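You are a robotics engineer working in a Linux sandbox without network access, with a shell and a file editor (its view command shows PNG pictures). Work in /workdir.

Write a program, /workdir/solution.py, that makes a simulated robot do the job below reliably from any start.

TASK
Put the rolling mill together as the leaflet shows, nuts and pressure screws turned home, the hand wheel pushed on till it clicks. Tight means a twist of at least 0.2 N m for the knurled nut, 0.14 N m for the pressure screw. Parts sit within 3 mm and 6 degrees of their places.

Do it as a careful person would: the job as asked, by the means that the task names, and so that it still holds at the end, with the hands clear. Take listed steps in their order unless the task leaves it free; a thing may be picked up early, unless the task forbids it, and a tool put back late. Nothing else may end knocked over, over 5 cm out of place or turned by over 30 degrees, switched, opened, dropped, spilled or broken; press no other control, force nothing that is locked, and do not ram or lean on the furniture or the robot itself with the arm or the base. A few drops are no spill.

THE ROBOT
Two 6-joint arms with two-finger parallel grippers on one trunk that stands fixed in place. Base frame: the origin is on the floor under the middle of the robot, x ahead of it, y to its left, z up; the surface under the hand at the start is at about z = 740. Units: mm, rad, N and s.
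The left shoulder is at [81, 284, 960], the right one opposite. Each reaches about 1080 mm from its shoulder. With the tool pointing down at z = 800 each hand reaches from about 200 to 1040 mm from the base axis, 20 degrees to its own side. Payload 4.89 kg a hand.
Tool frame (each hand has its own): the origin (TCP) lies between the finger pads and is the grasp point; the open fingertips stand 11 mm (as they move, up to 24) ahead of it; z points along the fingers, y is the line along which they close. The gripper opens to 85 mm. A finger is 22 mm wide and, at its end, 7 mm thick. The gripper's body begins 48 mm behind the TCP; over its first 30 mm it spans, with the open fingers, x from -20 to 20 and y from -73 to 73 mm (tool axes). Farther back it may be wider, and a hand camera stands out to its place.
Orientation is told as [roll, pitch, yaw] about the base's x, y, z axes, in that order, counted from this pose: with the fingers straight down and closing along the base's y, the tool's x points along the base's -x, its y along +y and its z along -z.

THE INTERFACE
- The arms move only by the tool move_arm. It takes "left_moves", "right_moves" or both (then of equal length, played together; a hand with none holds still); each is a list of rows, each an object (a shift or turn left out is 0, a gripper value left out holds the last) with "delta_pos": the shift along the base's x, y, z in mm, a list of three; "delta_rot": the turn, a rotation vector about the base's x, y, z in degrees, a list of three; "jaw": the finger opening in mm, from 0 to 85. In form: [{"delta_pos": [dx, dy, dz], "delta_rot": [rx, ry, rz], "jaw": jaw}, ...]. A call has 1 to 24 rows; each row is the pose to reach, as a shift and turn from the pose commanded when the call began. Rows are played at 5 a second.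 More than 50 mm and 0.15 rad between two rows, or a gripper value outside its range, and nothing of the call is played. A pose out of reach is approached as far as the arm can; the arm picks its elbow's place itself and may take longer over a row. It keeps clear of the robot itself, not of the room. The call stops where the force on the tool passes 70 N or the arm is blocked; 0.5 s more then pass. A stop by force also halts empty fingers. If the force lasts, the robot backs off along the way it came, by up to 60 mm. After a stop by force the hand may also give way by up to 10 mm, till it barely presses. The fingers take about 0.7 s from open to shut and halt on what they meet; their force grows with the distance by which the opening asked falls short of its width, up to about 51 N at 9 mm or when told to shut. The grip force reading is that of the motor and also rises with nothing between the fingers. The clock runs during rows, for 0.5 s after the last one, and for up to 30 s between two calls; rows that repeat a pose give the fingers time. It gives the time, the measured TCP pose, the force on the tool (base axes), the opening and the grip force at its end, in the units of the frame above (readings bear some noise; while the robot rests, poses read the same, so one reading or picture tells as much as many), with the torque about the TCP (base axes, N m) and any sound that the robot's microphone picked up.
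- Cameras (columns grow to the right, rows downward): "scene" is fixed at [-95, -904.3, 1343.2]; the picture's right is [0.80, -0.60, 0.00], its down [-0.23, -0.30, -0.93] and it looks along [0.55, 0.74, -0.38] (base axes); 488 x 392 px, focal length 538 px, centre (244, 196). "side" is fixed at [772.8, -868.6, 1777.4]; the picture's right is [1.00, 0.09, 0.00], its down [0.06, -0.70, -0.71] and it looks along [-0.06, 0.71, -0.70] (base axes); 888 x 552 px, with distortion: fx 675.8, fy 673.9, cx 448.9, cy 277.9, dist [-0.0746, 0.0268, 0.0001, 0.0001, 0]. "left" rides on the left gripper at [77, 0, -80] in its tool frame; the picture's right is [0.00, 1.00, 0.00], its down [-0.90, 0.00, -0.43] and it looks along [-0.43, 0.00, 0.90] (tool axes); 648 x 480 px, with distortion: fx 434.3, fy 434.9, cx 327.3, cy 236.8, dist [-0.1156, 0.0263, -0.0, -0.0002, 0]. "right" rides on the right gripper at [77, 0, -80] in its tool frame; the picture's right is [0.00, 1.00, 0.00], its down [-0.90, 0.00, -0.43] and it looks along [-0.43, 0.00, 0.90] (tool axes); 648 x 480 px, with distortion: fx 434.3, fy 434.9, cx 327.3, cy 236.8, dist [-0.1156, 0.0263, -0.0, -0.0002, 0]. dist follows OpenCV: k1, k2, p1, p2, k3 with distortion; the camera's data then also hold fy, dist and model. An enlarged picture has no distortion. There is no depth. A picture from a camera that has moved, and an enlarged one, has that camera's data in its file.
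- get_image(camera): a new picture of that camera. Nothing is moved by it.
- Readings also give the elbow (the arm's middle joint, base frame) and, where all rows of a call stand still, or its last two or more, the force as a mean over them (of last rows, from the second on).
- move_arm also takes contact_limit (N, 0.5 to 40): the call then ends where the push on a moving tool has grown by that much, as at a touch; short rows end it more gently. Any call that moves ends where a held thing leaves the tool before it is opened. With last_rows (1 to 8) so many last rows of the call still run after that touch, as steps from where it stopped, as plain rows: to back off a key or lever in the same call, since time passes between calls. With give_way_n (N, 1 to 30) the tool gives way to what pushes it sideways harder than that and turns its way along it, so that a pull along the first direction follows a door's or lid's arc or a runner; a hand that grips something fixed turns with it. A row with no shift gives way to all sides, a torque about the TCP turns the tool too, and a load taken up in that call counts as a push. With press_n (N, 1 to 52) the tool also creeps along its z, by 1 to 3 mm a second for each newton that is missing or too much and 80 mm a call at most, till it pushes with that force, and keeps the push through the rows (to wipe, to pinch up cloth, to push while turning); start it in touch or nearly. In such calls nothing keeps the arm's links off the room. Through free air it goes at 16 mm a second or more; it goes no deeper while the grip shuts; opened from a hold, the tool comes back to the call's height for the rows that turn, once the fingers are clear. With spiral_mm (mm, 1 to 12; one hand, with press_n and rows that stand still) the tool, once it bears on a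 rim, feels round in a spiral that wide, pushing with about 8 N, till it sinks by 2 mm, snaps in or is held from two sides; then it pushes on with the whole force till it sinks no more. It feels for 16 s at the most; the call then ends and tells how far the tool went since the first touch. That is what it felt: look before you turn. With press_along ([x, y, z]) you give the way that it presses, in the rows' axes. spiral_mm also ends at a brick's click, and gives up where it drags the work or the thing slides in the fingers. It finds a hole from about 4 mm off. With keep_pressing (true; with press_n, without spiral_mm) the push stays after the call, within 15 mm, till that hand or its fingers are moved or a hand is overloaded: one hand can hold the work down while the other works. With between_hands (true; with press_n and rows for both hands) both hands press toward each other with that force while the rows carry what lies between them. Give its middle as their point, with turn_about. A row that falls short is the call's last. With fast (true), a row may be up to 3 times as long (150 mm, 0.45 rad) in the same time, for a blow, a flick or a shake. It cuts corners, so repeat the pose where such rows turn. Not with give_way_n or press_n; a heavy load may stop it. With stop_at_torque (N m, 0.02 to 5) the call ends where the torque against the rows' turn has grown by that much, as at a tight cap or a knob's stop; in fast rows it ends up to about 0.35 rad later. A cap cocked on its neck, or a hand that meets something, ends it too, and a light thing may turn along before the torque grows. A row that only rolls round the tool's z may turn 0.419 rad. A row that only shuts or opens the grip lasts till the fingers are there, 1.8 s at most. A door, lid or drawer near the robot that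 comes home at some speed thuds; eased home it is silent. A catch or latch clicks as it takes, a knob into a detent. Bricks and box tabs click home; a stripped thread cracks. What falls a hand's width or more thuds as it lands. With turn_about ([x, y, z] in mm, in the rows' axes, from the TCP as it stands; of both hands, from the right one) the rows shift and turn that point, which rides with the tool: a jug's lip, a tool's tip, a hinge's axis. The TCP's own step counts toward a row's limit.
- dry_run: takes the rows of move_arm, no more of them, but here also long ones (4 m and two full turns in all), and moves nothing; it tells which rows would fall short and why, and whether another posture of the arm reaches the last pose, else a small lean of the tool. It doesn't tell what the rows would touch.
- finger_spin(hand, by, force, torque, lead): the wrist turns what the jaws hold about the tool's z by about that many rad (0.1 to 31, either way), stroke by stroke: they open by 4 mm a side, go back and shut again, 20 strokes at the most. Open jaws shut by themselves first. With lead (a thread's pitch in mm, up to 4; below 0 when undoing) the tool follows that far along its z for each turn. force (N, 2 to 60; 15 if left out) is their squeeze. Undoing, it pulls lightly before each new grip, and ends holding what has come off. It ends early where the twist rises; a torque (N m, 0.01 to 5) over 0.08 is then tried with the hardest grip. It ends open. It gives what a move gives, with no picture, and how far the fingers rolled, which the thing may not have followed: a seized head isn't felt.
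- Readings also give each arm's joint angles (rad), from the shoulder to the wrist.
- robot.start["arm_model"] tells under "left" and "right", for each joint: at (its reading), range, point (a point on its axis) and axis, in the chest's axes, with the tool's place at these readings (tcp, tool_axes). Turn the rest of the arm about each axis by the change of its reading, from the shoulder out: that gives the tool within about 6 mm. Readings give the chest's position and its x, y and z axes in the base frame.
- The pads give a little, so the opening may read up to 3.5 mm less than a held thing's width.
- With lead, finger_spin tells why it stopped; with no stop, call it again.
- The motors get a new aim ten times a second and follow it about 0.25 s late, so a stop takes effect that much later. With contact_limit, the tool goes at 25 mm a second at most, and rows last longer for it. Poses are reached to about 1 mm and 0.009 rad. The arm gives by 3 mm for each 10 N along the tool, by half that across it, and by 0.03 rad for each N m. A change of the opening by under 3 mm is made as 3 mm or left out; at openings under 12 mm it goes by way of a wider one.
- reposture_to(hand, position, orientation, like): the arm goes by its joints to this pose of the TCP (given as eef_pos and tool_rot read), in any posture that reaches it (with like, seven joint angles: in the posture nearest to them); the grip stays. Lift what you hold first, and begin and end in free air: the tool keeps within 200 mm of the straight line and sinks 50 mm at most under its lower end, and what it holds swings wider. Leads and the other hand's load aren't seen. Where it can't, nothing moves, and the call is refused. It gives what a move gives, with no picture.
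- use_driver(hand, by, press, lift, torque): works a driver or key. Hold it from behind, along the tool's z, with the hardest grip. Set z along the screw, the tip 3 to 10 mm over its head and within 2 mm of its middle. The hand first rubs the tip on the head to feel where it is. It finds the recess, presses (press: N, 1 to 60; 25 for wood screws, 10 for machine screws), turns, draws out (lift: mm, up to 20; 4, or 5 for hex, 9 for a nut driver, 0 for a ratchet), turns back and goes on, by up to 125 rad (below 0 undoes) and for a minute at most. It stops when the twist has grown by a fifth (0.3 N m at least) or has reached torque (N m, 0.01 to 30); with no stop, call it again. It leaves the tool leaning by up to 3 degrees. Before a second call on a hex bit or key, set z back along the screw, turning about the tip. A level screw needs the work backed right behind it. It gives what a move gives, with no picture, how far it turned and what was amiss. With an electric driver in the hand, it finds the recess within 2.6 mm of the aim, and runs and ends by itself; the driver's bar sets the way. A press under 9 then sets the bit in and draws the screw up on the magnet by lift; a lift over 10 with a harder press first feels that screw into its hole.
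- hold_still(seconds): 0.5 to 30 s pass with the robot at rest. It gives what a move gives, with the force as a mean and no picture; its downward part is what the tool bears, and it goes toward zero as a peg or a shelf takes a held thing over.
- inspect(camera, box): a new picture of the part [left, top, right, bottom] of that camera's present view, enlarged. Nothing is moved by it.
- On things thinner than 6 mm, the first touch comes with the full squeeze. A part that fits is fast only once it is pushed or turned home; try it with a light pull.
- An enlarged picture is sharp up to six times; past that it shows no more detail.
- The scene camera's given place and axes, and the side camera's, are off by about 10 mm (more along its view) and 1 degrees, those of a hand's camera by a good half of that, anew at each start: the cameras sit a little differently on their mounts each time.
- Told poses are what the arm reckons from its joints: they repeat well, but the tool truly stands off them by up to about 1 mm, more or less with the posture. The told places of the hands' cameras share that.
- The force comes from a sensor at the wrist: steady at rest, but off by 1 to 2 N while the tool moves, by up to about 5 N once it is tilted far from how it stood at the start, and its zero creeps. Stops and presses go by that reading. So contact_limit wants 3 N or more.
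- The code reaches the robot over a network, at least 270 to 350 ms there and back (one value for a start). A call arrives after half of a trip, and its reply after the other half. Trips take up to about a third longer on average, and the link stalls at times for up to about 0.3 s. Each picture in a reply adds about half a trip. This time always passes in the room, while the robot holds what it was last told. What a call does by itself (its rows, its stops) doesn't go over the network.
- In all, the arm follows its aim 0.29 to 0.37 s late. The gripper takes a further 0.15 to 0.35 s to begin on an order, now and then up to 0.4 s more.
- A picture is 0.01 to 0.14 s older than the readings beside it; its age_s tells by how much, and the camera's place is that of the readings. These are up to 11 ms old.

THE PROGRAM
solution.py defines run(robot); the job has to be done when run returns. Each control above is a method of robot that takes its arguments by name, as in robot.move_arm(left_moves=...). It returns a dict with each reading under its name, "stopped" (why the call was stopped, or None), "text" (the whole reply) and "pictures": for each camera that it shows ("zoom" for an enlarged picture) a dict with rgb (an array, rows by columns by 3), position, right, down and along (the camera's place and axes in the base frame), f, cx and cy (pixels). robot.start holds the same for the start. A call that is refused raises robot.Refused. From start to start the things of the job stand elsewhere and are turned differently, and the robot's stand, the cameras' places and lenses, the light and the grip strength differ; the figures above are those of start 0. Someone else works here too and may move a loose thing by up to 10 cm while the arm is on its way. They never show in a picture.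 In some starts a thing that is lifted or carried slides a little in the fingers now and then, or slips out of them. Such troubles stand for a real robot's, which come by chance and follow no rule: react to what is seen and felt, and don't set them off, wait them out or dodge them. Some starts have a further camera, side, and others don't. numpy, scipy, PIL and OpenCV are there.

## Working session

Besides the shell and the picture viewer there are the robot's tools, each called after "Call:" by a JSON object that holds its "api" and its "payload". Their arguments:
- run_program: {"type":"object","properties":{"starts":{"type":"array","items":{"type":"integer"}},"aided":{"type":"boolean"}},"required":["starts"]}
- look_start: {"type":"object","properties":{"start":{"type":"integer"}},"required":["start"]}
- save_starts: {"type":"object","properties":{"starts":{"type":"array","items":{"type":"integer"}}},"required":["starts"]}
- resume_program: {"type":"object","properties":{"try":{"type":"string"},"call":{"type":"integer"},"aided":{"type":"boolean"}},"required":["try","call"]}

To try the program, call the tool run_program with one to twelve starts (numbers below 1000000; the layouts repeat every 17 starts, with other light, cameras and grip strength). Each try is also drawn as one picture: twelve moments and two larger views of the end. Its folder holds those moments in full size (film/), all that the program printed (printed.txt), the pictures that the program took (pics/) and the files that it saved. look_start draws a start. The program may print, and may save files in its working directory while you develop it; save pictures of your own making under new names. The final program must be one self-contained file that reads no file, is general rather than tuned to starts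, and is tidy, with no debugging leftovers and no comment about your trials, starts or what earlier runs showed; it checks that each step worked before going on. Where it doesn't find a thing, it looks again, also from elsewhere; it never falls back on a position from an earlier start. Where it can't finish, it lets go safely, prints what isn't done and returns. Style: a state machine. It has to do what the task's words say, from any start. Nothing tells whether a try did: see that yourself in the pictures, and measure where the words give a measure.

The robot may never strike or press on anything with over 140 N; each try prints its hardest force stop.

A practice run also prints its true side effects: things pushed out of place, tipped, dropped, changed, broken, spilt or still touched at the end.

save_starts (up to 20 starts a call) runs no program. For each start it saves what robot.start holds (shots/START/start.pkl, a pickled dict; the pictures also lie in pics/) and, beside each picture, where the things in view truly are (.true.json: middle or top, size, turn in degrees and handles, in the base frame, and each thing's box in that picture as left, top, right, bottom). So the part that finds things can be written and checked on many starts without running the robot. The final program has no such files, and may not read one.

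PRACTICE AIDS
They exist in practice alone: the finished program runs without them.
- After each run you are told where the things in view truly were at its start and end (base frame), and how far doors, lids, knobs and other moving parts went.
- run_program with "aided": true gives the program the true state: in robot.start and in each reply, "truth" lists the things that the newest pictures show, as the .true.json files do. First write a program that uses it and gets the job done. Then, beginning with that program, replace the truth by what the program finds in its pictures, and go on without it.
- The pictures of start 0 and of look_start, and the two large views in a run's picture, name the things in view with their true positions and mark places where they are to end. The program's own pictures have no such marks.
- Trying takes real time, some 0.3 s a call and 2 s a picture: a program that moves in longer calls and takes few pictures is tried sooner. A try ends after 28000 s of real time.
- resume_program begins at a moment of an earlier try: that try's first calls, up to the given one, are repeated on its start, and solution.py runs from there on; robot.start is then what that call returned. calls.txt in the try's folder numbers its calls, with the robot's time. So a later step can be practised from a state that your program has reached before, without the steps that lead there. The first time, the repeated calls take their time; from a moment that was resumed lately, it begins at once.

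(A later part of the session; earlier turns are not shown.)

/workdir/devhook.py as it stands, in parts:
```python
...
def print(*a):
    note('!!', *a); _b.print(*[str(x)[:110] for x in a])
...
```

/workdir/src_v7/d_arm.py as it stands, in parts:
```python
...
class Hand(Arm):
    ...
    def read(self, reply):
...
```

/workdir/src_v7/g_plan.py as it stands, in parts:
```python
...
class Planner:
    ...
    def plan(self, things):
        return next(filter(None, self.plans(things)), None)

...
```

```bash
cd /workdir && cat t19.py; cat > t28.py <<'EOF'
import glob,re,numpy as np,sys
np.set_printoptions(precision=1,suppress=True,linewidth=200)
num=lambda s:np.array([float(x) for x in re.findall(r'-?\d+\.?\d*',s)])
kind=sys.argv[1]
for f in sorted(glob.glob('runs/03[256]*/log.txt')):
    L=open(f).read().splitlines(); state=None; row=None
    for i,l in enumerate(L):
        if l.startswith('calibrated'): fr=num(l.split('[')[1].split(']')[0])
        if l.startswith('plan'): plan=l
        if l.startswith('=='):
            w=l.split(); state=w[1]
            if state=='align' and kind in l: n=0; err=None
            if state=='insert' and kind in l: row=[f[5:17],'s'+w[3],plan.split()[1][0],'tilt'+plan.split('tilt')[1].split()[0],f'looks{n}',str(err)]
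            elif row: print(*row); row=None
        if state=='align' and l.startswith('error'): n=globals().get('n',0)+1; err=num(l)[[0,1,5]]
        if row:
            if l.startswith('short'): row.append('short'+l.split()[1])
            if 'went since' in l: row.append('spiral'+l.split('touch:')[1].split(']')[0]+']')
            if 'contact=7' in l and len(row)==6: row.append(str((num(l.split('->')[1].split(']')[0])-fr)[:2]))
EOF
python3 t28.py 'gear guard'
```

```text
import glob,re,sys,numpy as np
name=sys.argv[1]
for f in sorted(glob.glob('runs/02[0-9]*/log.txt')+glob.glob('runs/03[2-9]*/log.txt')+glob.glob('runs/04*/log.txt')):
    if f[5:8] in('029','030'): continue
    cur=None; out=[]; state=None
    for l in open(f):
        m=re.match(r'== (\w+) step \d+ (.*) cpu',l)
        if m:
            state,cur=m[1],m[2]
            if cur==name and state=='grasp': out.append('|')
        if cur!=name: continue
        if l.startswith('hold ') and len(sys.argv)>2:
            v=list(map(float,re.search(r'\[(.*?)\]',l)[1].split())); out.append(f'({v[0]:.1f},{v[4]:.1f})')
        if l.startswith('short') and state=='insert': out.append('S'+l.split()[1])
        if 'spiral' in l: out.append('spi')
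        if l.startswith('!!'): out.append('!!')
    if out: print(f[5:-8],' '.join(out))
032_start102 s18 l tilt10.15 looks4 [-0.2 -0.1 -0.1] [-0.9 90.7] short-0.79
032_start105 s18 l tilt0.18 looks4 [ 0.1 -0.5  0.2] [-0.  87.7] short9.17 spiral [0.9, -1.7, -9.7] short-1.09
032_start107 s18 l tilt0.33 looks4 [ 0.3 -0.3  0.2] [-0.5 86.1] short9.13 spiral [1.1, 0.6, -9.6] short-0.84
032_start110 s18 l tilt5.03 looks4 [0.1 0.9 0.2] [-0.7 89. ] short-1.1
032_start112 s18 l tilt0.45 looks4 [1.4 0.6 0.2] [ 0.4 86.1] short9.15 spiral [0.1, 1.8, -10.1] short-1.52
032_start116 s18 l tilt5.28 looks2 [ 0.  -0.1  0.1] [-0.6 88.2] short-0.91
032_start118 s18 l tilt0.0 looks2 [-0.3 -0.1 -0.1] [ 1.2 87.1] short-0.91
035_start205 s18 l tilt0.05 looks1 [-1.1 -0.2 -0.2] [ 0.7 87.8] short-0.59
035_start206 s18 l tilt0.56 looks2 [-0.5 -0.3 -0.3] [-0.4 86.5] short9.34 spiral [-0.5, -1.3, -9.8] short-1.2
035_start208 s18 l tilt0.16 looks1 [ 0.4 -0.5  0.1] [-0.3 87.3] short14.29 spiral [-2.0, 2.0, -9.8] short4.05
035_start208 s18 l tilt0.16 looks2 [ 0.2 -0.5  0. ] [-0.2 87. ] short9.73 spiral [-1.1, -2.5, -9.6] short-0.61
035_start210 s18 l tilt0.1 looks2 [-0.5  0.1  0.1] [ 0.9 87.5] short9.08 spiral [-1.4, -0.8, -10.0] short-0.98
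035_start211 s18 l tilt40.0 looks2 [-0.2  0.1  0.1] [ 0.7 98.2] short8.33 spiral [-0.2, -1.2, -9.9] short-1.94
035_start213 s18 l tilt0.11 looks2 [-0.  -0.3  0.1] [ 0.1 86.4] short8.24 spiral [-1.1, 0.2, -9.8] short-1.55
035_start215 s18 l tilt0.09 looks2 [-0.3  0.4 -0.1] [-1. 87.] short-1.15
035_start216 s18 l tilt0.1 looks1 [ 0.3 -1.3 -0.2] [ 0.9 87.9] short9.27 spiral [-0.8, -0.9, -9.7] short-0.45
035_start217 s18 l tilt0.23 looks3 [ 0.5 -0.3 -0.2] [-0.7 86.1] short8.66 spiral [-1.8, -0.4, -9.6] short-1.36
036_start221 s18 l tilt10.09 looks1 [-0.4 -0.5 -0.3] [ 0.8 90. ] short8.63 spiral [0.4, 3.5, -9.8] short-1.87
036_start223 s18 l tilt0.1 looks2 [-0.   0.2  0. ] [-0.7 86.9] short-1.02
036_start224 s18 l tilt0.16 looks1 [-0.3 -0.3  0.1] [-0.6 88.7] short9.27 spiral [-1.4, -0.2, -9.6] short-0.92
036_start226 s18 l tilt0.3 looks3 [-0.1 -0.4  0.2] [ 0.2 87.1] short-0.83
036_start228 s18 l tilt0.17 looks2 [-0.3  0.  -0.1] [ 0.8 88. ] short-0.9
036_start229 s18 l tilt4.88 looks1 [ 0.1 -0.3  0.3] [-1.  87.2] short8.86 spiral [1.3, 2.6, -0.8] short7.66
036_start229 s18 l tilt4.88 looks2 [-1.  -0.   0.3] [-0.9 86. ] short9.38 spiral [-1.7, 4.1, -0.8] short7.98
036_start229 s18 l tilt0.0 looks1 [-0.2 -0.8  0. ] [-0.9 86.6] short9.37 spiral [0.8, 1.5, -9.8] short-0.82
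036_start230 s18 l tilt0.16 looks3 [0.  0.6 0.2] [ 0.7 87.2] short8.94 spiral [-0.7, 0.3, -9.8] short-1.22
036_start231 s18 r tilt0.0 looks4 [ 0.2  0.2 -0.1] [-0.5 86.2] short-0.98
036_start235 s18 l tilt5.33 looks4 [0.  0.6 0.1] [-0.3 89.5] short-1.09
036_start236 s18 l tilt0.0 looks4 [-0.4 -0.2  0.8] [-0.2 88.6] short-0.83
```

```bash
cd /workdir && for s in 224 229; do echo "--- $s"; awk '/== choose step 10/{p=1} /== choose step 16/{p=0} p' runs/036_start$s/log.txt | grep "fing\|^short\|^seat\|== verify\|== regrip\|TEXT" | sed 's/lead=.*->/->/; s/STOP.*//; s/stopped: //' | cut -c1-260 | head -64; done
```

```text
--- 224
short 8.79
  #243 t=595 fing l0 by=31 force=20 torque=0.3 -> [585.1 152.  921.3] F[0.1 0.1 0.3] w38.0 g0.0 
     TEXT fingers rolled: 18.5 | strokes: 7 torque [-0.02, 0.0, 0.01]
  #244 t=662 fing l0 by=31 force=20 torque=0.3 -> [584.7 151.7 918. ] F[ 0.8 -0.5  0. ] w38.0 g0.1 
     TEXT fingers rolled: 15.708 | strokes: 6 torque [0.08, 0.11, 0.0]
  #245 t=697 fing l0 by=31 force=20 torque=0.3 -> [584.7 151.9 917.6] F[ 0.4 -0.9  0.3] w38.0 g0.1 
     TEXT fingers rolled: 3.491 | strokes: 4 | the twist at the wrist rose to the torque asked for torque [0.11, 0.06, -0.01]
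short 2.69
== verify step 10 knurled nut cpu 50
seat 0.84 1.14
short 7.72
  #261 t=792 fing l0 by=31 force=20 torque=0.3 -> [585.1  47.8 921.9] F[ 0.2 -0.4  0.4] w38.5 g0.0 
     TEXT fingers rolled: 18.675 | strokes: 7 torque [0.06, 0.03, -0.01]
  #262 t=858 fing l0 by=31 force=20 torque=0.3 -> [584.9  47.5 919.2] F[0.2 0.1 0.2] w39.3 g0.1 
     TEXT fingers rolled: 15.708 | strokes: 6 torque [-0.02, 0.02, 0.0]
  #263 t=894 fing l0 by=31 force=20 torque=0.3 -> [584.8  47.7 919.4] F[ 0.2 -1.2 -0.2] w38.0 g0.1 
     TEXT fingers rolled: 3.159 | strokes: 4 | the twist at the wrist rose to the torque asked for torque [0.17, 0.03, 0.0]
short 3.02
  #264 t=908 fing l0 by=-7 force=20 torque=0.3 -> [584.9  47.8 919.4] F[ 0.5  0.3 -1.3] w38.0 g0.0 
     TEXT fingers rolled: 0.0 | strokes: 2 | the twist at the wrist rose to the torque asked for torque [-0.05, 0.08, 0.0]
== verify step 11 knurled nut cpu 53
seat 0.82 1.28
== regrip step 11 knurled nut cpu 53
  #272 t=932 fing l0 by=31 force=20 torque=0.3 -> [584.9  47.7 917.8] F[ 1.1 -0.4 -0.5] w38.0 g0.0 
     TEXT fingers rolled: 0.0 | strokes: 2 | the twist at the wrist rose to the torque asked for torque [0.05, 0.17, 0.0]
short 1.15
== verify step 11 knurled nut cpu 53
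seat 0.83 1.28
short 8.85
  #290 t=1032 fing l0 by=31 force=20 torque=0.3 -> [514.4 151.9 920.8] F[ 0.1 -0.9 -0.8] w38.7 g0.0 
     TEXT fingers rolled: 18.675 | strokes: 7 torque [0.12, 0.0, 0.0]
  #291 t=1098 fing l0 by=31 force=20 torque=0.3 -> [515.  151.7 917.7] F[-0.3 -0.9 -1. ] w38.0 g0.2 
     TEXT fingers rolled: 15.708 | strokes: 6 torque [0.12, -0.05, 0.01]
  #292 t=1134 fing l0 by=31 force=20 torque=0.3 -> [514.3 152.1 917.3] F[ 0.8 -0.8 -0.7] w38.0 g0.0 
     TEXT fingers rolled: 3.508 | strokes: 4 | the twist at the wrist rose to the torque asked for torque [0.11, 0.11, -0.01]
short 2.05
== verify step 12 knurled nut cpu 56
seat 0.72 1.27
short 8.08
  #309 t=1240 fing r0 by=31 force=20 torque=0.3 -> [515.1  47.9 926.3] F[-0.2 -0.6  0. ] w38.0 g0.0 
     TEXT fingers rolled: 18.326 | strokes: 7 torque [0.09, -0.04, 0.0]
  #310 t=1305 fing r0 by=31 force=20 torque=0.3 -> [514.8  47.9 924.6] F[ 0.2 -0.2  0.1] w38.0 g0.1 
     TEXT fingers rolled: 15.708 | strokes: 6 torque [0.04, 0.01, -0.01]
  #311 t=1342 fing r0 by=31 force=20 torque=0.3 -> [514.7  47.8 924.2] F[ 0.6 -0.6  0.4] w37.7 g0.1 
     TEXT fingers rolled: 3.927 | strokes: 4 | the twist at the wrist rose to the torque asked for torque [0.1, 0.08, -0.02]
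short 4.18
  #312 t=1356 fing r0 by=-7 force=20 torque=0.3 -> [514.7  47.9 924.4] F[ 0.2 -0.4  0. ] w38.7 g0.2 
     TEXT fingers rolled: -0.14 | strokes: 2 | the twist at the wrist rose to the torque asked for torque [0.07, 0.03, -0.01]
== verify step 13 knurled nut cpu 63
seat 0.65 1.39
== regrip step 13 knurled nut cpu 63
  #321 t=1390 fing l0 by=31 force=20 torque=0.3 -> [514.6  48.  917.5] F[-0.3 -0.4 -0.8] w39.3 g0.1 
     TEXT fingers rolled: 0.454 | strokes: 2 | the twist at the wrist rose to the torque asked for torque [0.05, -0.03, 0.01]
short 1.1
== verify step 13 knurled nut cpu 63
seat 0.71 1.38
short 7.4
  #339 t=1490 fing l0 by=31 force=20 torque=0.21 -> [549.5 151.7 941.8] F[ 0.4  0.3 -0.9] w51.5 g0.1 
     TEXT fingers rolled: 18.675 | strokes: 7 torque [-0.06, 0.05, 0.0]
  #340 t=1560 fing l0 by=31 force=20 torque=0.21 -> [550.2 151.3 939. ] F[ 0.  -0.6 -1.9] w51.5 g0.1 
     TEXT fingers rolled: 15.708 | strokes: 6 torque [0.08, -0.01, 0.01]
  #341 t=1597 fing l0 by=31 force=20 torque=0.21 -> [549.8 152.1 938.9] F[-0.2 -1.2 -1.8] w52.5 g0.1 
     TEXT fingers rolled: 3.159 | strokes: 4 | the twist at the wrist rose to the torque asked for torque [0.16, -0.04, 0.01]
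short 1.6
--- 229
short 7.77
  #245 t=627 fing l0 by=31 force=20 torque=0.3 -> [835.  102.1 920.7] F[-0.2 -0.1  0.1] w38.1 g0.1 
     TEXT fingers rolled: 18.5 | strokes: 7 torque [0.03, -0.04, 0.0]
  #246 t=691 fing l0 by=31 force=20 torque=0.3 -> [834.6 102.5 918.3] F[0.4 0.2 0.2] w38.1 g0.1 
     TEXT fingers rolled: 15.708 | strokes: 6 torque [-0.01, 0.04, 0.01]
  #247 t=727 fing l0 by=31 force=20 torque=0.3 -> [834.9 102.4 918. ] F[ 0.2 -0.1 -0.1] w38.1 g0.1 
     TEXT fingers rolled: 3.526 | strokes: 4 | the twist at the wrist rose to the torque asked for torque [0.03, 0.01, 0.02]
short 1.67
== verify step 10 knurled nut cpu 49
seat 0.81 1.15
short 8.52
  #263 t=820 fing l0 by=31 force=20 torque=0.3 -> [835.9  -1.4 921.1] F[-0.5  0.1 -0.4] w38.1 g0.0 
     TEXT fingers rolled: 18.675 | strokes: 7 torque [0.0, -0.09, 0.02]
  #264 t=886 fing l0 by=31 force=20 torque=0.3 -> [835.1  -1.7 918. ] F[0.2 0.1 0.1] w38.1 g0.1 
     TEXT fingers rolled: 15.708 | strokes: 6 torque [0.0, 0.03, 0.02]
  #265 t=920 fing l0 by=31 force=20 torque=0.3 -> [835.2  -1.9 917.1] F[ 0.3  0.  -0.5] w38.1 g0.0 
     TEXT fingers rolled: 3.176 | strokes: 4 | the twist at the wrist rose to the torque asked for torque [0.01, 0.04, 0.01]
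short 1.12
== verify step 11 knurled nut cpu 51
seat 0.79 1.62
short 8.46
  #284 t=1033 fing r0 by=31 force=20 torque=0.3 -> [765.2 101.5 925.9] F[0.1 0.7 0.7] w38.1 g0.0 
     TEXT fingers rolled: 18.326 | strokes: 7 torque [-0.06, -0.01, 0.01]
  #285 t=1099 fing r0 by=31 force=20 torque=0.3 -> [764.8 101.2 923.5] F[-0.5  0.5  0.4] w38.1 g0.0 
     TEXT fingers rolled: 15.708 | strokes: 6 torque [-0.04, -0.09, -0.01]
  #286 t=1135 fing r0 by=31 force=20 torque=0.3 -> [765.  101.9 923. ] F[0.2 1.1 0.4] w37.5 g0.0 
     TEXT fingers rolled: 3.979 | strokes: 4 | the twist at the wrist rose to the torque asked for torque [-0.14, 0.02, -0.01]
short 3.46
  #287 t=1149 fing r0 by=-7 force=20 torque=0.3 -> [765.  102.1 923.1] F[0.  1.  0.5] w38.7 g0.1 
     TEXT fingers rolled: -0.14 | strokes: 2 | the twist at the wrist rose to the torque asked for torque [-0.14, -0.03, -0.01]
== verify step 12 knurled nut cpu 57
seat 0.77 0.97
== regrip step 12 knurled nut cpu 57
  #297 t=1183 fing l0 by=31 force=20 torque=0.3 -> [765.5 102.4 917. ] F[-0.3  0.3  0.2] w38.7 g0.1 
     TEXT fingers rolled: 0.0 | strokes: 2 | the twist at the wrist rose to the torque asked for torque [-0.03, -0.05, 0.03]
short 0.94
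== verify step 12 knurled nut cpu 58
seat 0.72 1.33
short 8.24
== verify step 13 knurled nut cpu 71
seat 0.71 8.85
seat 0.84 8.26
seat 0.84 8.26
== regrip step 13 knurled nut cpu 72
  #329 t=1321 fing r0 by=31 force=20 torque=0.3 -> [765.4  -2.  922. ] F[0.4 0.7 0.6] w38.1 g0.1 
     TEXT fingers rolled: 17.977 | strokes: 7 torque [-0.09, 0.05, -0.02]
  #330 t=1388 fing r0 by=31 force=20 torque=0.3 -> [765.2  -1.9 920.3] F[0.3 1.1 0.4] w38.1 g0.0 
     TEXT fingers rolled: 15.708 | strokes: 6 torque [-0.14, 0.03, 0.0]
  #331 t=1424 fing r0 by=31 force=20 torque=0.3 -> [764.5  -2.3 920.3] F[-0.2  1.   0.5] w37.5 g0.1 
     TEXT fingers rolled: 3.979 | strokes: 4 | the twist at the wrist rose to the torque asked for torque [-0.15, -0.04, 0.02]
short 3.32
  #332 t=1438 fing r0 by=-7 force=20 torque=0.3 -> [764.6  -2.6 920.3] F[0.7 1.4 0.5] w38.7 g0.0 
     TEXT fingers rolled: -0.14 | strokes: 2 | the twist at the wrist rose to the torque asked for torque [-0.18, 0.09, -0.02]
== verify step 13 knurled nut cpu 72
seat 0.75 1.34
== regrip step 13 knurled nut cpu 72
  #340 t=1462 fing r0 by=31 force=20 torque=0.3 -> [765.7  -2.4 918.2] F[0.3 0.7 0.6] w38.7 g0.1 
     TEXT fingers rolled: 0.0 | strokes: 2 | the twist at the wrist rose to the torque asked for torque [-0.09, 0.03, 0.01]
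short 1.29
== verify step 13 knurled nut cpu 72
seat 0.75 1.36
short 7.4
  #357 t=1565 fing l0 by=31 force=20 torque=0.21 -> [800.2 102.7 940.8] F[-0.3 -0.1  0.1] w51.6 g0.1 
     TEXT fingers rolled: 18.5 | strokes: 7 torque [0.04, -0.06, 0.02]
```

```bash
cd /workdir && ls && ls src runs | tail -40 && diff -r src src_v7 && echo same
```

```text
build.py
dev.py
devhook.py
drops.py
e1.py
e10.py
e2.py
e3.py
e4.py
e5.py
e6.py
e7.py
e8.py
e9.py
ed.py
exlib.py
falls.py
kin0.py
leaf.py
leaflets.pkl
lint.py
m_cal.py
m_f2.py
m_frame.py
m_joint.py
m_parts.py
m_w.py
mont.py
mounts0.pkl
mounts1.pkl
mounts2.pkl
o1.txt
o2.txt
old
pics
runs
sheet.py
shots
show.py
show2.py
solution.py
src
src_v1
src_v2
src_v3
src_v4
src_v5
src_v6
src_v7
start0
stats.py
t1.py
t10.py
t11.py
t12.py
t13.py
t14.py
t15.py
t16.py
t17.py
t18.py
t19.py
t2.py
t20.py
t21.py
t22.py
t23.py
t24.py
t25.py
t26.py
t27.py
t28.py
t3.py
t4.py
t5.py
t6.py
t7.py
t8.py
t9.py
tr.py
tri.py
view
x_drop.py
x_dry.py
x_room.py
x_room2.py
x_slip.py
x_wheel.py
032_start112
032_start113
032_start116
032_start118
033_start113
034_start113
034_start119
034_start122
034_start127
035_start205
035_start206
035_start208
035_start210
035_start211
035_start213
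035_start215
035_start216
035_start217
035_start219
036_start221
036_start223
036_start224
036_start226
036_start228
036_start229
036_start230
036_start231
036_start235
036_start236

src:
a_geometry.py
b_parts.py
c_vision.py
d_arm.py
e_bench.py
f_search.py
g_plan.py
h_crew.py
z_job.py
same
```

```bash
cd /workdir && cat src/z_job.py
```

```text
# ---------------------------------------------------------------- the job

TABLE_HEIGHT = 740.0
# The push, in newtons, that ends a careful move.
TOUCH = 5.0
# How often a state may come round for one part.
PATIENCE = 15


class Job:
    """The state machine: each state is a method that returns the next state, or None at the end.

    locate_frame > calibrate_cameras > survey, then for each step of the leaflet
    choose > approach > grasp > carry > align > insert > (screw_home) > release > verify, and at last review > finish.
    A part that can't be fitted as it lies goes from grasp to put_down and back to choose.
    verify calls for push_home or regrip where a part is not home yet.
    Any Trouble leads to recover, and from there to withdraw or put_back with a part that is still held,
    or to search and rummage for one that is lost. A state that comes round too often leads to give_up.
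    """

    def __init__(self, robot):
        self.robot = robot
        self.hands = [Hand(robot, side) for side in ("left", "right")]
        self.hand = self.hands[1]
        self.steps = leaflet()
        self.done = {}
        self.visits = Counter()
        self.bench = self.crew = self.step = self.planner = self.plan = self.hold = self.seating = None
        # The step's part is in the mill or right before it; that part on the map; its thread has come tight.
        self.at_mill, self.fitting, self.tight = False, None, False
        # Where something was last lost, what else looked odd, and how often the bench was searched for it.
        self.leads, self.odd, self.rounds = [], [], 0
        # Where the step's parts did not show from close by.
        self.doubted = []

    def run(self, state):
        while state:
            state = self.advance(state)

    def advance(self, state):
        self.visits[state] += 1
        if self.visits[state] > PATIENCE:
            return self.give_up
        try:
            return state()
        except (Trouble, self.robot.Refused) as trouble:
            print(f"Setback: {trouble}")
            return self.recover

    @property
    def name(self):
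        return self.step.kind.name

    @property
    def way(self):
        return self.bench.frame.place[:3, :3] @ self.step.way

    @property
    def fastened(self):
        if self.step.clicks:
            return any(hand.clicked for hand in self.hands)
        return self.tight or not self.step.thread

    def at_hand(self):
        """The loose parts that would do for the step."""
        return [thing for thing in self.bench.things if thing.loose and thing.kind is self.step.kind]

    def lacking(self):
        """The kinds of which fewer are known than the job has."""
        known = [thing.kind for thing in self.bench.things]
        wanted = [*HOLDERS, *(step.kind for step in self.steps)]
        return [kind for kind in [*HOLDERS, *PARTS] if known.count(kind) < wanted.count(kind)]

    def loose_kinds(self):
        """What may turn up on the table."""
        lacking = self.lacking()
        packed = [kind for holder in HOLDERS if holder in lacking for kind, _ in holder.contents]
        to_do = [step.kind for step in self.steps if step not in self.done]
        return [kind for kind in [*HOLDERS, *PARTS]
                if kind not in packed and (kind in lacking or kind in to_do and kind.stand is None)]

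    def forget(self, thing):
        if thing in self.bench.things:
            self.bench.things.remove(thing)

    # -- getting to know the bench

    def spot_frame(self):
        """Roughly where the frame stands, as the hands see it while they turn on the spot."""
        homes = [hand.aim for hand in self.hands]
        for yaw in (60, -60, 0):
            spot = blue_patch([hand.look() for hand in self.hands], TABLE_HEIGHT)
            if spot is not None:
                return spot
            for hand, home in zip(self.hands, homes):
                hand.glide(moved(home, (0, 0, 0, 0, 0, yaw)))
        raise Trouble("the frame is not in sight")

    def locate_frame(self):
        spot = self.spot_frame()
        self.bench = Bench(pose(*spot), self.hands)
        self.crew = Crew(self.hands, self.bench)
        for bearing_angle in (30, 0, 60):
            picture = self.crew.view(self.hands[1], spot + 60 * Z, 450, 64, bearing_angle, but=[self.bench.frame])
            seen = picture and blue_patch([picture], TABLE_HEIGHT)
            if seen is not None:
                spot = seen
                places = [shifted(turned, spot) for turned in lying_poses(FRAME, pose())]
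                frame = find_large(Sighting(picture, TABLE_HEIGHT), FRAME, places, grid(X, Y, 54, 3))
                note("frame", frame.place[:3, 3], heading(frame.place), frame.score)
                self.bench.frame.place = pose(*frame.place[:2, 3], TABLE_HEIGHT, yaw=heading(frame.place))
                if frame.score > 0.3:
                    return self.calibrate_cameras
        raise Trouble("the frame can't be made out")

    def calibrate_cameras(self):
        frame, swing = self.bench.frame, 9 * self.visits[self.recover]
        middle = frame.centre - 25 * Z
        for hand in self.hands[::-1]:
            views = []
            for jaw, elevation, bearing_angle in ((85, 50, 0), (55, 62, 65), (28, 78, 0), (45, 62, -65)):
                picture = self.crew.view(hand, middle, 330, elevation, bearing_angle + swing, jaw, [frame])
                if picture:
                    views.append((picture, hand.opening))
            if len(views) < 3:
                raise Trouble(f"the {hand.side} camera has too few views of the frame")
            mount, place, support = calibrate(hand, views, frame.place)
            note("calibrated", hand.side, place[:3, 3], heading(place), support)
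            if support < 0.45:
                raise Trouble(f"the {hand.side} camera's views of the frame don't agree")
            hand.mount, frame.place = mount, place
        return self.survey

    def look_over(self, spot, elevation=64, bearing_angle=0, upright=True):
        picture = self.crew.glance(np.r_[spot[:2], self.bench.level + 10], 340, elevation, bearing_angle)
        return self.crew.refresh(picture, self.loose_kinds(), upright) if picture else []

    def survey(self):
        self.crew.place_leaflet()
        odd = [spot for point in apply(self.bench.frame.place, SURVEY) for spot in self.look_over(point)]
        note("lacking", [kind.name for kind in self.lacking()], np.round(odd).tolist())
        for spot, bearing_angle in itertools.product(odd[:6], (35, -35)):
            if self.lacking():
                self.look_over(spot, 70, bearing_angle)
        return self.next_step

    # -- one part after the other

    def next_step(self):
        self.step = next((step for step in self.steps if step not in self.done), None)
        self.plan, self.at_mill, self.fitting, self.tight, self.doubted = None, False, None, False, []
        self.visits = Counter({self.review: self.visits[self.review]})
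        if self.step is None:
            return self.review
        self.planner = Planner(self.bench, self.step)
        return self.choose

    def choose(self):
        things = [self.fitting] if self.fitting else self.at_hand()
        if not things:
            return self.search if self.visits[self.rummage] < 5 else self.give_up
        self.planner = Planner(self.bench, self.step, 2.0 * max(0, self.visits[self.recover] - 1))
        self.plan = self.planner.plan(things)
        if self.plan is None:
            raise Trouble(f"no way is found to take the {self.name}")
        self.hand = self.plan.hand
        return self.approach

    def approach(self):
        """Stand off from the part and see where it lies now. What a search has confirmed need not show from here."""
        hand, thing, _, pick, _ = self.plan
        self.crew.travel(hand, pick.tool @ pose(z=-STAND_OFF), pick.opening)
        sighting = self.crew.sighting(hand.look())
        seen = sighting.locate(thing.kind, thing.place, thing)
        if (other := sighting.reconsider(thing, seen, self.loose_kinds())) is not seen:
            thing.kind, thing.place, thing.score = other.kind, other.place, other.score
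            return self.choose
        tool = seen.place @ inverse(thing.place) @ pick.tool
        note("seen", seen.score, difference(pick.tool, tool))
        if seen.score < 0.35:
            if any(np.linalg.norm(thing.centre - spot) < 8 for spot in self.doubted):
                return self.grasp
            self.doubted.append(thing.centre)
            raise Trouble(f"the {thing.kind.name} is not seen where it was")
        thing.place = seen.place
        self.plan = self.plan._replace(pick=pick._replace(tool=tool))
        return self.grasp if np.linalg.norm(difference(pick.tool, tool)) < 7 else self.choose

    def grasp(self):
        hand, thing, grip, pick, goal = self.plan
        if hand.glide(pick.tool, 10, contact_limit=TOUCH):
            raise Trouble(f"the fingers met something over the {thing.kind.name}")
        hand.set_jaw(0)
        if not grip.width - 4.5 < hand.opening < max(grip.width + 4, pick.opening - 10):
            raise Trouble(f"the fingers missed the {thing.kind.name}")
        thing.place = pick.tool @ inverse(grip.tool)
        yaws = np.linspace(0, -pick.skew, abs(pick.skew) // 7 + 1)
        self.forget(thing)
        self.hold = Hold(hand, self.bench, thing.kind.shape, [thing.turned(yaw) for yaw in yaws])
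        thing.place = hand.tool @ self.hold.place
        self.at_mill, self.fitting = False, None
        if hand.glide(raised(hand.aim, 40), 15):
            raise Trouble(f"the {thing.kind.name} did not come up")
        return self.carry if goal is None else self.put_down

    def put_down(self):
        hand, thing, grip, _, goal = self.plan
        self.crew.travel(hand, raised(goal.release @ inverse(self.hold.place), 40), load=self.hold)
        self.hold.follow(hand.look())
        tool = goal.release @ inverse(self.hold.place)
        hand.glide(raised(tool, 25), 10, contact_limit=TOUCH)
        hand.glide(raised(tool, -3), 5, contact_limit=TOUCH)
        if not self.hold.lasts or hand.tool[2, 3] > tool[2, 3] + 6:
            raise Trouble(f"the {thing.kind.name} did not reach the table")
        hand.set_jaw(max(grip.width, self.hold.width) + LET_GO)
        self.hold, thing.place = None, goal.rest
        self.bench.things.append(thing)
        hand.glide(hand.aim @ pose(z=-STAND_OFF))
        return self.choose

    def carry(self):
        self.seating = self.planner.seating(self.hand, self.hold.place, self.plan.grip.width, 0.7)
        if self.seating is None:
            raise Trouble(f"the {self.name} can't be fitted as it is held")
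        self.crew.travel(self.hand, shifted(self.seating.tool, -(self.step.entry + 10) * self.way), load=self.hold)
        self.at_mill = True
        return self.align

    def line_up(self, back, tolerance):
        """Bring the part on the line to its seat, as the camera sees both. Returns False if that needs a new plan."""
        for _ in range(3):
            picture = self.hand.look()
            if not self.hold.in_view(picture):
                break
            if self.hold.follow(picture) > 2.5:
                return False
            part = picture.tool @ self.hold.place
            frame = self.crew.frame_in(picture, (self.hold.shape, part))
            seat = pose(*apply(frame, self.step.seat[:3, 3]), yaw=heading(frame)) @ self.seating.turn
            self.seating = self.seating._replace(tool=seat @ inverse(self.hold.place))
            error = difference(part, shifted(seat, -back * self.way))
            note("error", error)
            if self.hand.joints(shifted(self.seating.tool, -(self.step.entry + 7) * self.way)) is None:
                return False
            if np.linalg.norm(np.cross(error[:3], self.way)) < tolerance and np.linalg.norm(error[3:]) < 1:
                break
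            self.draw_near(back)
        return True

    def draw_near(self, back):
        if self.hand.glide(shifted(self.seating.tool, -back * self.way), 10, contact_limit=TOUCH):
            raise Trouble(f"the {self.name} was stopped before its seat")

    def align(self):
        if not self.line_up(self.step.entry + 10, 1.5):
            return self.withdraw
        self.draw_near(self.step.rim + 5)
        return self.insert if self.line_up(self.step.rim + 5, 0.6) else self.withdraw

    def short_of_seat(self):
        return difference(self.hand.tool, self.seating.tool)[:3] @ self.way

    def slide_in(self):
        """Move the part along its way till it meets something. Returns whether it has found its guide."""
        self.hand.glide(shifted(self.seating.tool, (-self.seating.drop or 2) * self.way), 5, contact_limit=TOUCH + 2)
        note("short", self.short_of_seat())
        if not self.hold.lasts:
            raise Trouble(f"the {self.name} left the fingers")
        return self.short_of_seat() < self.step.guided

    def insert(self):
        for hand in self.hands:
            hand.clicked = False
        if not self.slide_in():
            self.hand.press(self.way, [12], spiral_mm=4)
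            self.seating = self.seating._replace(tool=shifted(self.hand.aim, self.short_of_seat() * self.way))
            if not self.slide_in():
                raise Trouble(f"the {self.name} does not go in")
        part = self.hold.place
        centred = angle_between(part[:3, 2], -Z) < 3 and np.linalg.norm(part[:2, 3]) < 1.5
        return self.screw_home if self.step.thread and centred else self.release

    def screw_home(self):
        self.hold = None
        self.tight = any(self.hand.spin(31, self.step.thread) for _ in range(5))
        note("short", self.short_of_seat())
        if self.tight and self.short_of_seat() > 3:
            self.tight = False
            self.hand.spin(-7, self.step.thread)
        return self.release

    def release(self):
        self.hand.set_jaw(self.plan.grip.width + 8)
        self.hold = None
        if self.hand.glide(self.step.leaving(self.hand.aim)):
            raise Trouble(f"the hand was stopped as it left the {self.name}")
        return self.verify

    def verify(self):
        """See how the part sits, and choose what is still to be done to it."""
        self.forget(self.fitting)
        short = self.crew.find_in_seat(self.step, self.hand)
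        if short is None:
            self.at_mill, self.fitting, self.tight = False, None, False
            raise Trouble(f"the {self.name} is not in its seat")
        home = short < HOME and self.fastened
        place = shifted(self.bench.frame.place @ self.step.seat, -(0 if home else short) * self.way)
        self.fitting = Thing(self.step.kind, place, loose=False)
        self.bench.things.append(self.fitting)
        if home:
            self.done[self.step] = self.fitting
            return self.next_step
        if self.step.thread:
            return self.regrip
        return self.push_home if self.visits[self.push_home] < 3 and self.planner.push(self.fitting) else self.choose

    def regrip(self):
        """Take a threaded part that stands on its thread from straight above."""
        turning = self.planner.turning()
        if turning is None:
            raise Trouble(f"no hand can turn the {self.name}")
        self.hand, grip, self.seating = turning
        self.plan = Plan(self.hand, self.fitting, grip, None, None)
        short = difference(self.fitting.place, self.bench.frame.place @ self.step.seat)[:3] @ self.way
        self.crew.travel(self.hand, raised(self.seating.tool, self.step.entry + 10), grip.width + 8)
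        frame = self.crew.frame_in(self.hand.look(), (self.step.kind.shape, self.fitting.place))
        error = apply(frame, self.step.seat[:3, 3]) - apply(self.bench.frame.place, self.step.seat[:3, 3])
        self.seating = self.seating._replace(tool=shifted(self.seating.tool, error))
        self.draw_near(short)
        return self.screw_home

    def push_home(self):
        """Push the part into its seat with the fingertips."""
        self.hand, push = self.planner.push(self.fitting)
        self.crew.travel(self.hand, push.tool @ pose(z=-30), 13)
        if self.hand.glide(push.tool, 10, contact_limit=TOUCH):
            raise Trouble(f"the fingers met something before the {self.name}")
        self.hand.glide(shifted(push.tool, 12 * self.way), 4, contact_limit=TOUCH)
        self.hand.press(self.way, (20, 35, 44, 52) if self.step.clicks else (15,))
        self.hand.glide(push.tool, 10)
        self.hand.glide(push.tool @ pose(z=-30))
        return self.verify

    # -- when something goes wrong

    def recover(self):
        if self.hold and self.hold.lasts:
            return self.withdraw if self.at_mill else self.put_back
        self.let_go()
        if self.step is None:
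            return self.finish if self.done else self.locate_frame
        if self.at_mill:
            return self.verify
        if self.plan:
            self.forget(self.plan.thing)
        return self.search

    def let_go(self):
        """Open fingers that pinch something, and lift any hand that is close to things."""
        self.hold = None
        for hand in self.hands:
            if hand.opening > 3 and hand.squeeze > 15:
                hand.set_jaw(hand.opening + 10)
            if self.bench and self.bench.room(hand, hand.angles, max(hand.opening, 0)) < 25:
                hand.glide(raised(hand.aim, 60), 10, contact_limit=2 * TOUCH)

    def withdraw(self):
        """Back the part out, to set it in anew or, where that keeps failing, to take it anew."""
        if self.hand.glide(shifted(self.hand.aim, min(0, self.short_of_seat() - self.step.entry - 10) * self.way), 10):
            raise Trouble(f"the {self.name} did not come out")
        self.at_mill = False
        return self.carry if self.visits[self.withdraw] % 3 else self.put_back

    def put_back(self):
        hand, thing, grip, *_ = self.plan
        goal = self.planner.put_aside(hand, thing, grip) if self.visits[self.put_back] % 2 else None
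        self.plan = self.plan._replace(goal=goal or Goal(0, thing.place, thing.place))
        return self.put_down

    def search(self):
        """Look for what is lost: where it was, under the hand and all over the bench, each time from another side."""
        if self.plan:
            points = self.hand.tool[:3, 3], self.plan.thing.centre
            self.leads = [np.r_[point[:2], self.bench.level] for point in points]
            self.plan, self.rounds = None, 0
        elevation, bearing_angle = ((64, 0), (54, 60), (54, -60))[self.rounds % 3]
        self.rounds, self.odd = self.rounds + 1, []
        for spot in [*self.leads[::-1], *apply(self.bench.frame.place, SURVEY)]:
            self.odd += self.look_over(spot, elevation, bearing_angle, upright=False)
            note("lacking", [kind.name for kind in self.lacking()], np.round(self.odd).tolist())
            if not self.lacking():
                break
        return self.rummage if self.step.kind in self.lacking() else self.choose

    def rummage(self):
        """Look for a part that does not lie flat on the table: in its seat, under the hand and at the odd spots."""
        kind, seen = self.step.kind, []
        seat = apply(self.bench.frame.place, self.step.seat[:3, 3] * (1, 1, 0))
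        near = any(np.linalg.norm(lead - seat) < 100 for lead in self.leads)
        if near and self.crew.find_in_seat(self.step, self.hand) is not None:
            self.at_mill = True
            return self.verify
        self.crew.place_leaflet()
        self.odd.sort(key=lambda spot: min((np.linalg.norm(spot - lead) for lead in self.leads), default=0))
        for spot in [*self.leads, *self.odd]:
            if len(seen) < 6 and all(np.linalg.norm(spot - other) > 50 for other in seen):
                seen.append(spot)
                pictures = list(itertools.islice(self.crew.examine(kind, pose(*spot) @ kind.rests[0], self.hand), 3))
                thing = len(pictures) > 1 and find_leaning([self.crew.sighting(one) for one in pictures], kind, spot)
                note("rummage", spot, thing and (thing.score, thing.centre, thing.place[2, :3]))
                if thing:
                    self.bench.things.append(thing)
                    break
        return self.choose

    # -- the end

    def review(self):
        """Look once more at the last parts, which nothing holds down."""
        for step in self.steps[-4:-1]:
            self.forget(self.done[step])
            short = self.crew.find_in_seat(step, self.hand)
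            if short is None or short > HOME:
                del self.done[step]
                self.next_step()
                self.at_mill = True
                return self.verify
            self.bench.things.append(self.done[step])
        return self.finish

    def give_up(self):
        """Set down what is held, as safely as that can still be done."""
        self.visits.clear()
        if self.hold and self.hold.lasts:
            with contextlib.suppress(Trouble, self.robot.Refused):
                if self.at_mill:
                    self.withdraw()
                self.put_back()
                self.put_down()
        with contextlib.suppress(self.robot.Refused):
            if self.hold and self.hold.lasts:
                height = self.bench.height(self.hold.shape, self.hand.tool @ self.hold.place)
                self.hand.glide(raised(self.hand.aim, -height - 3), 5, contact_limit=TOUCH)
            self.let_go()
        return self.finish

    def finish(self):
        for hand in self.hands if self.crew else ():
            with contextlib.suppress(Trouble, self.robot.Refused):
                self.crew.park(hand)
        left = [step.kind.name for step in self.steps if step not in self.done]
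        print("Not done: " + ", ".join(left) if left else "The rolling mill is put together.")
        return None


def run(robot):
    job = Job(robot)
    job.run(job.locate_frame)
```

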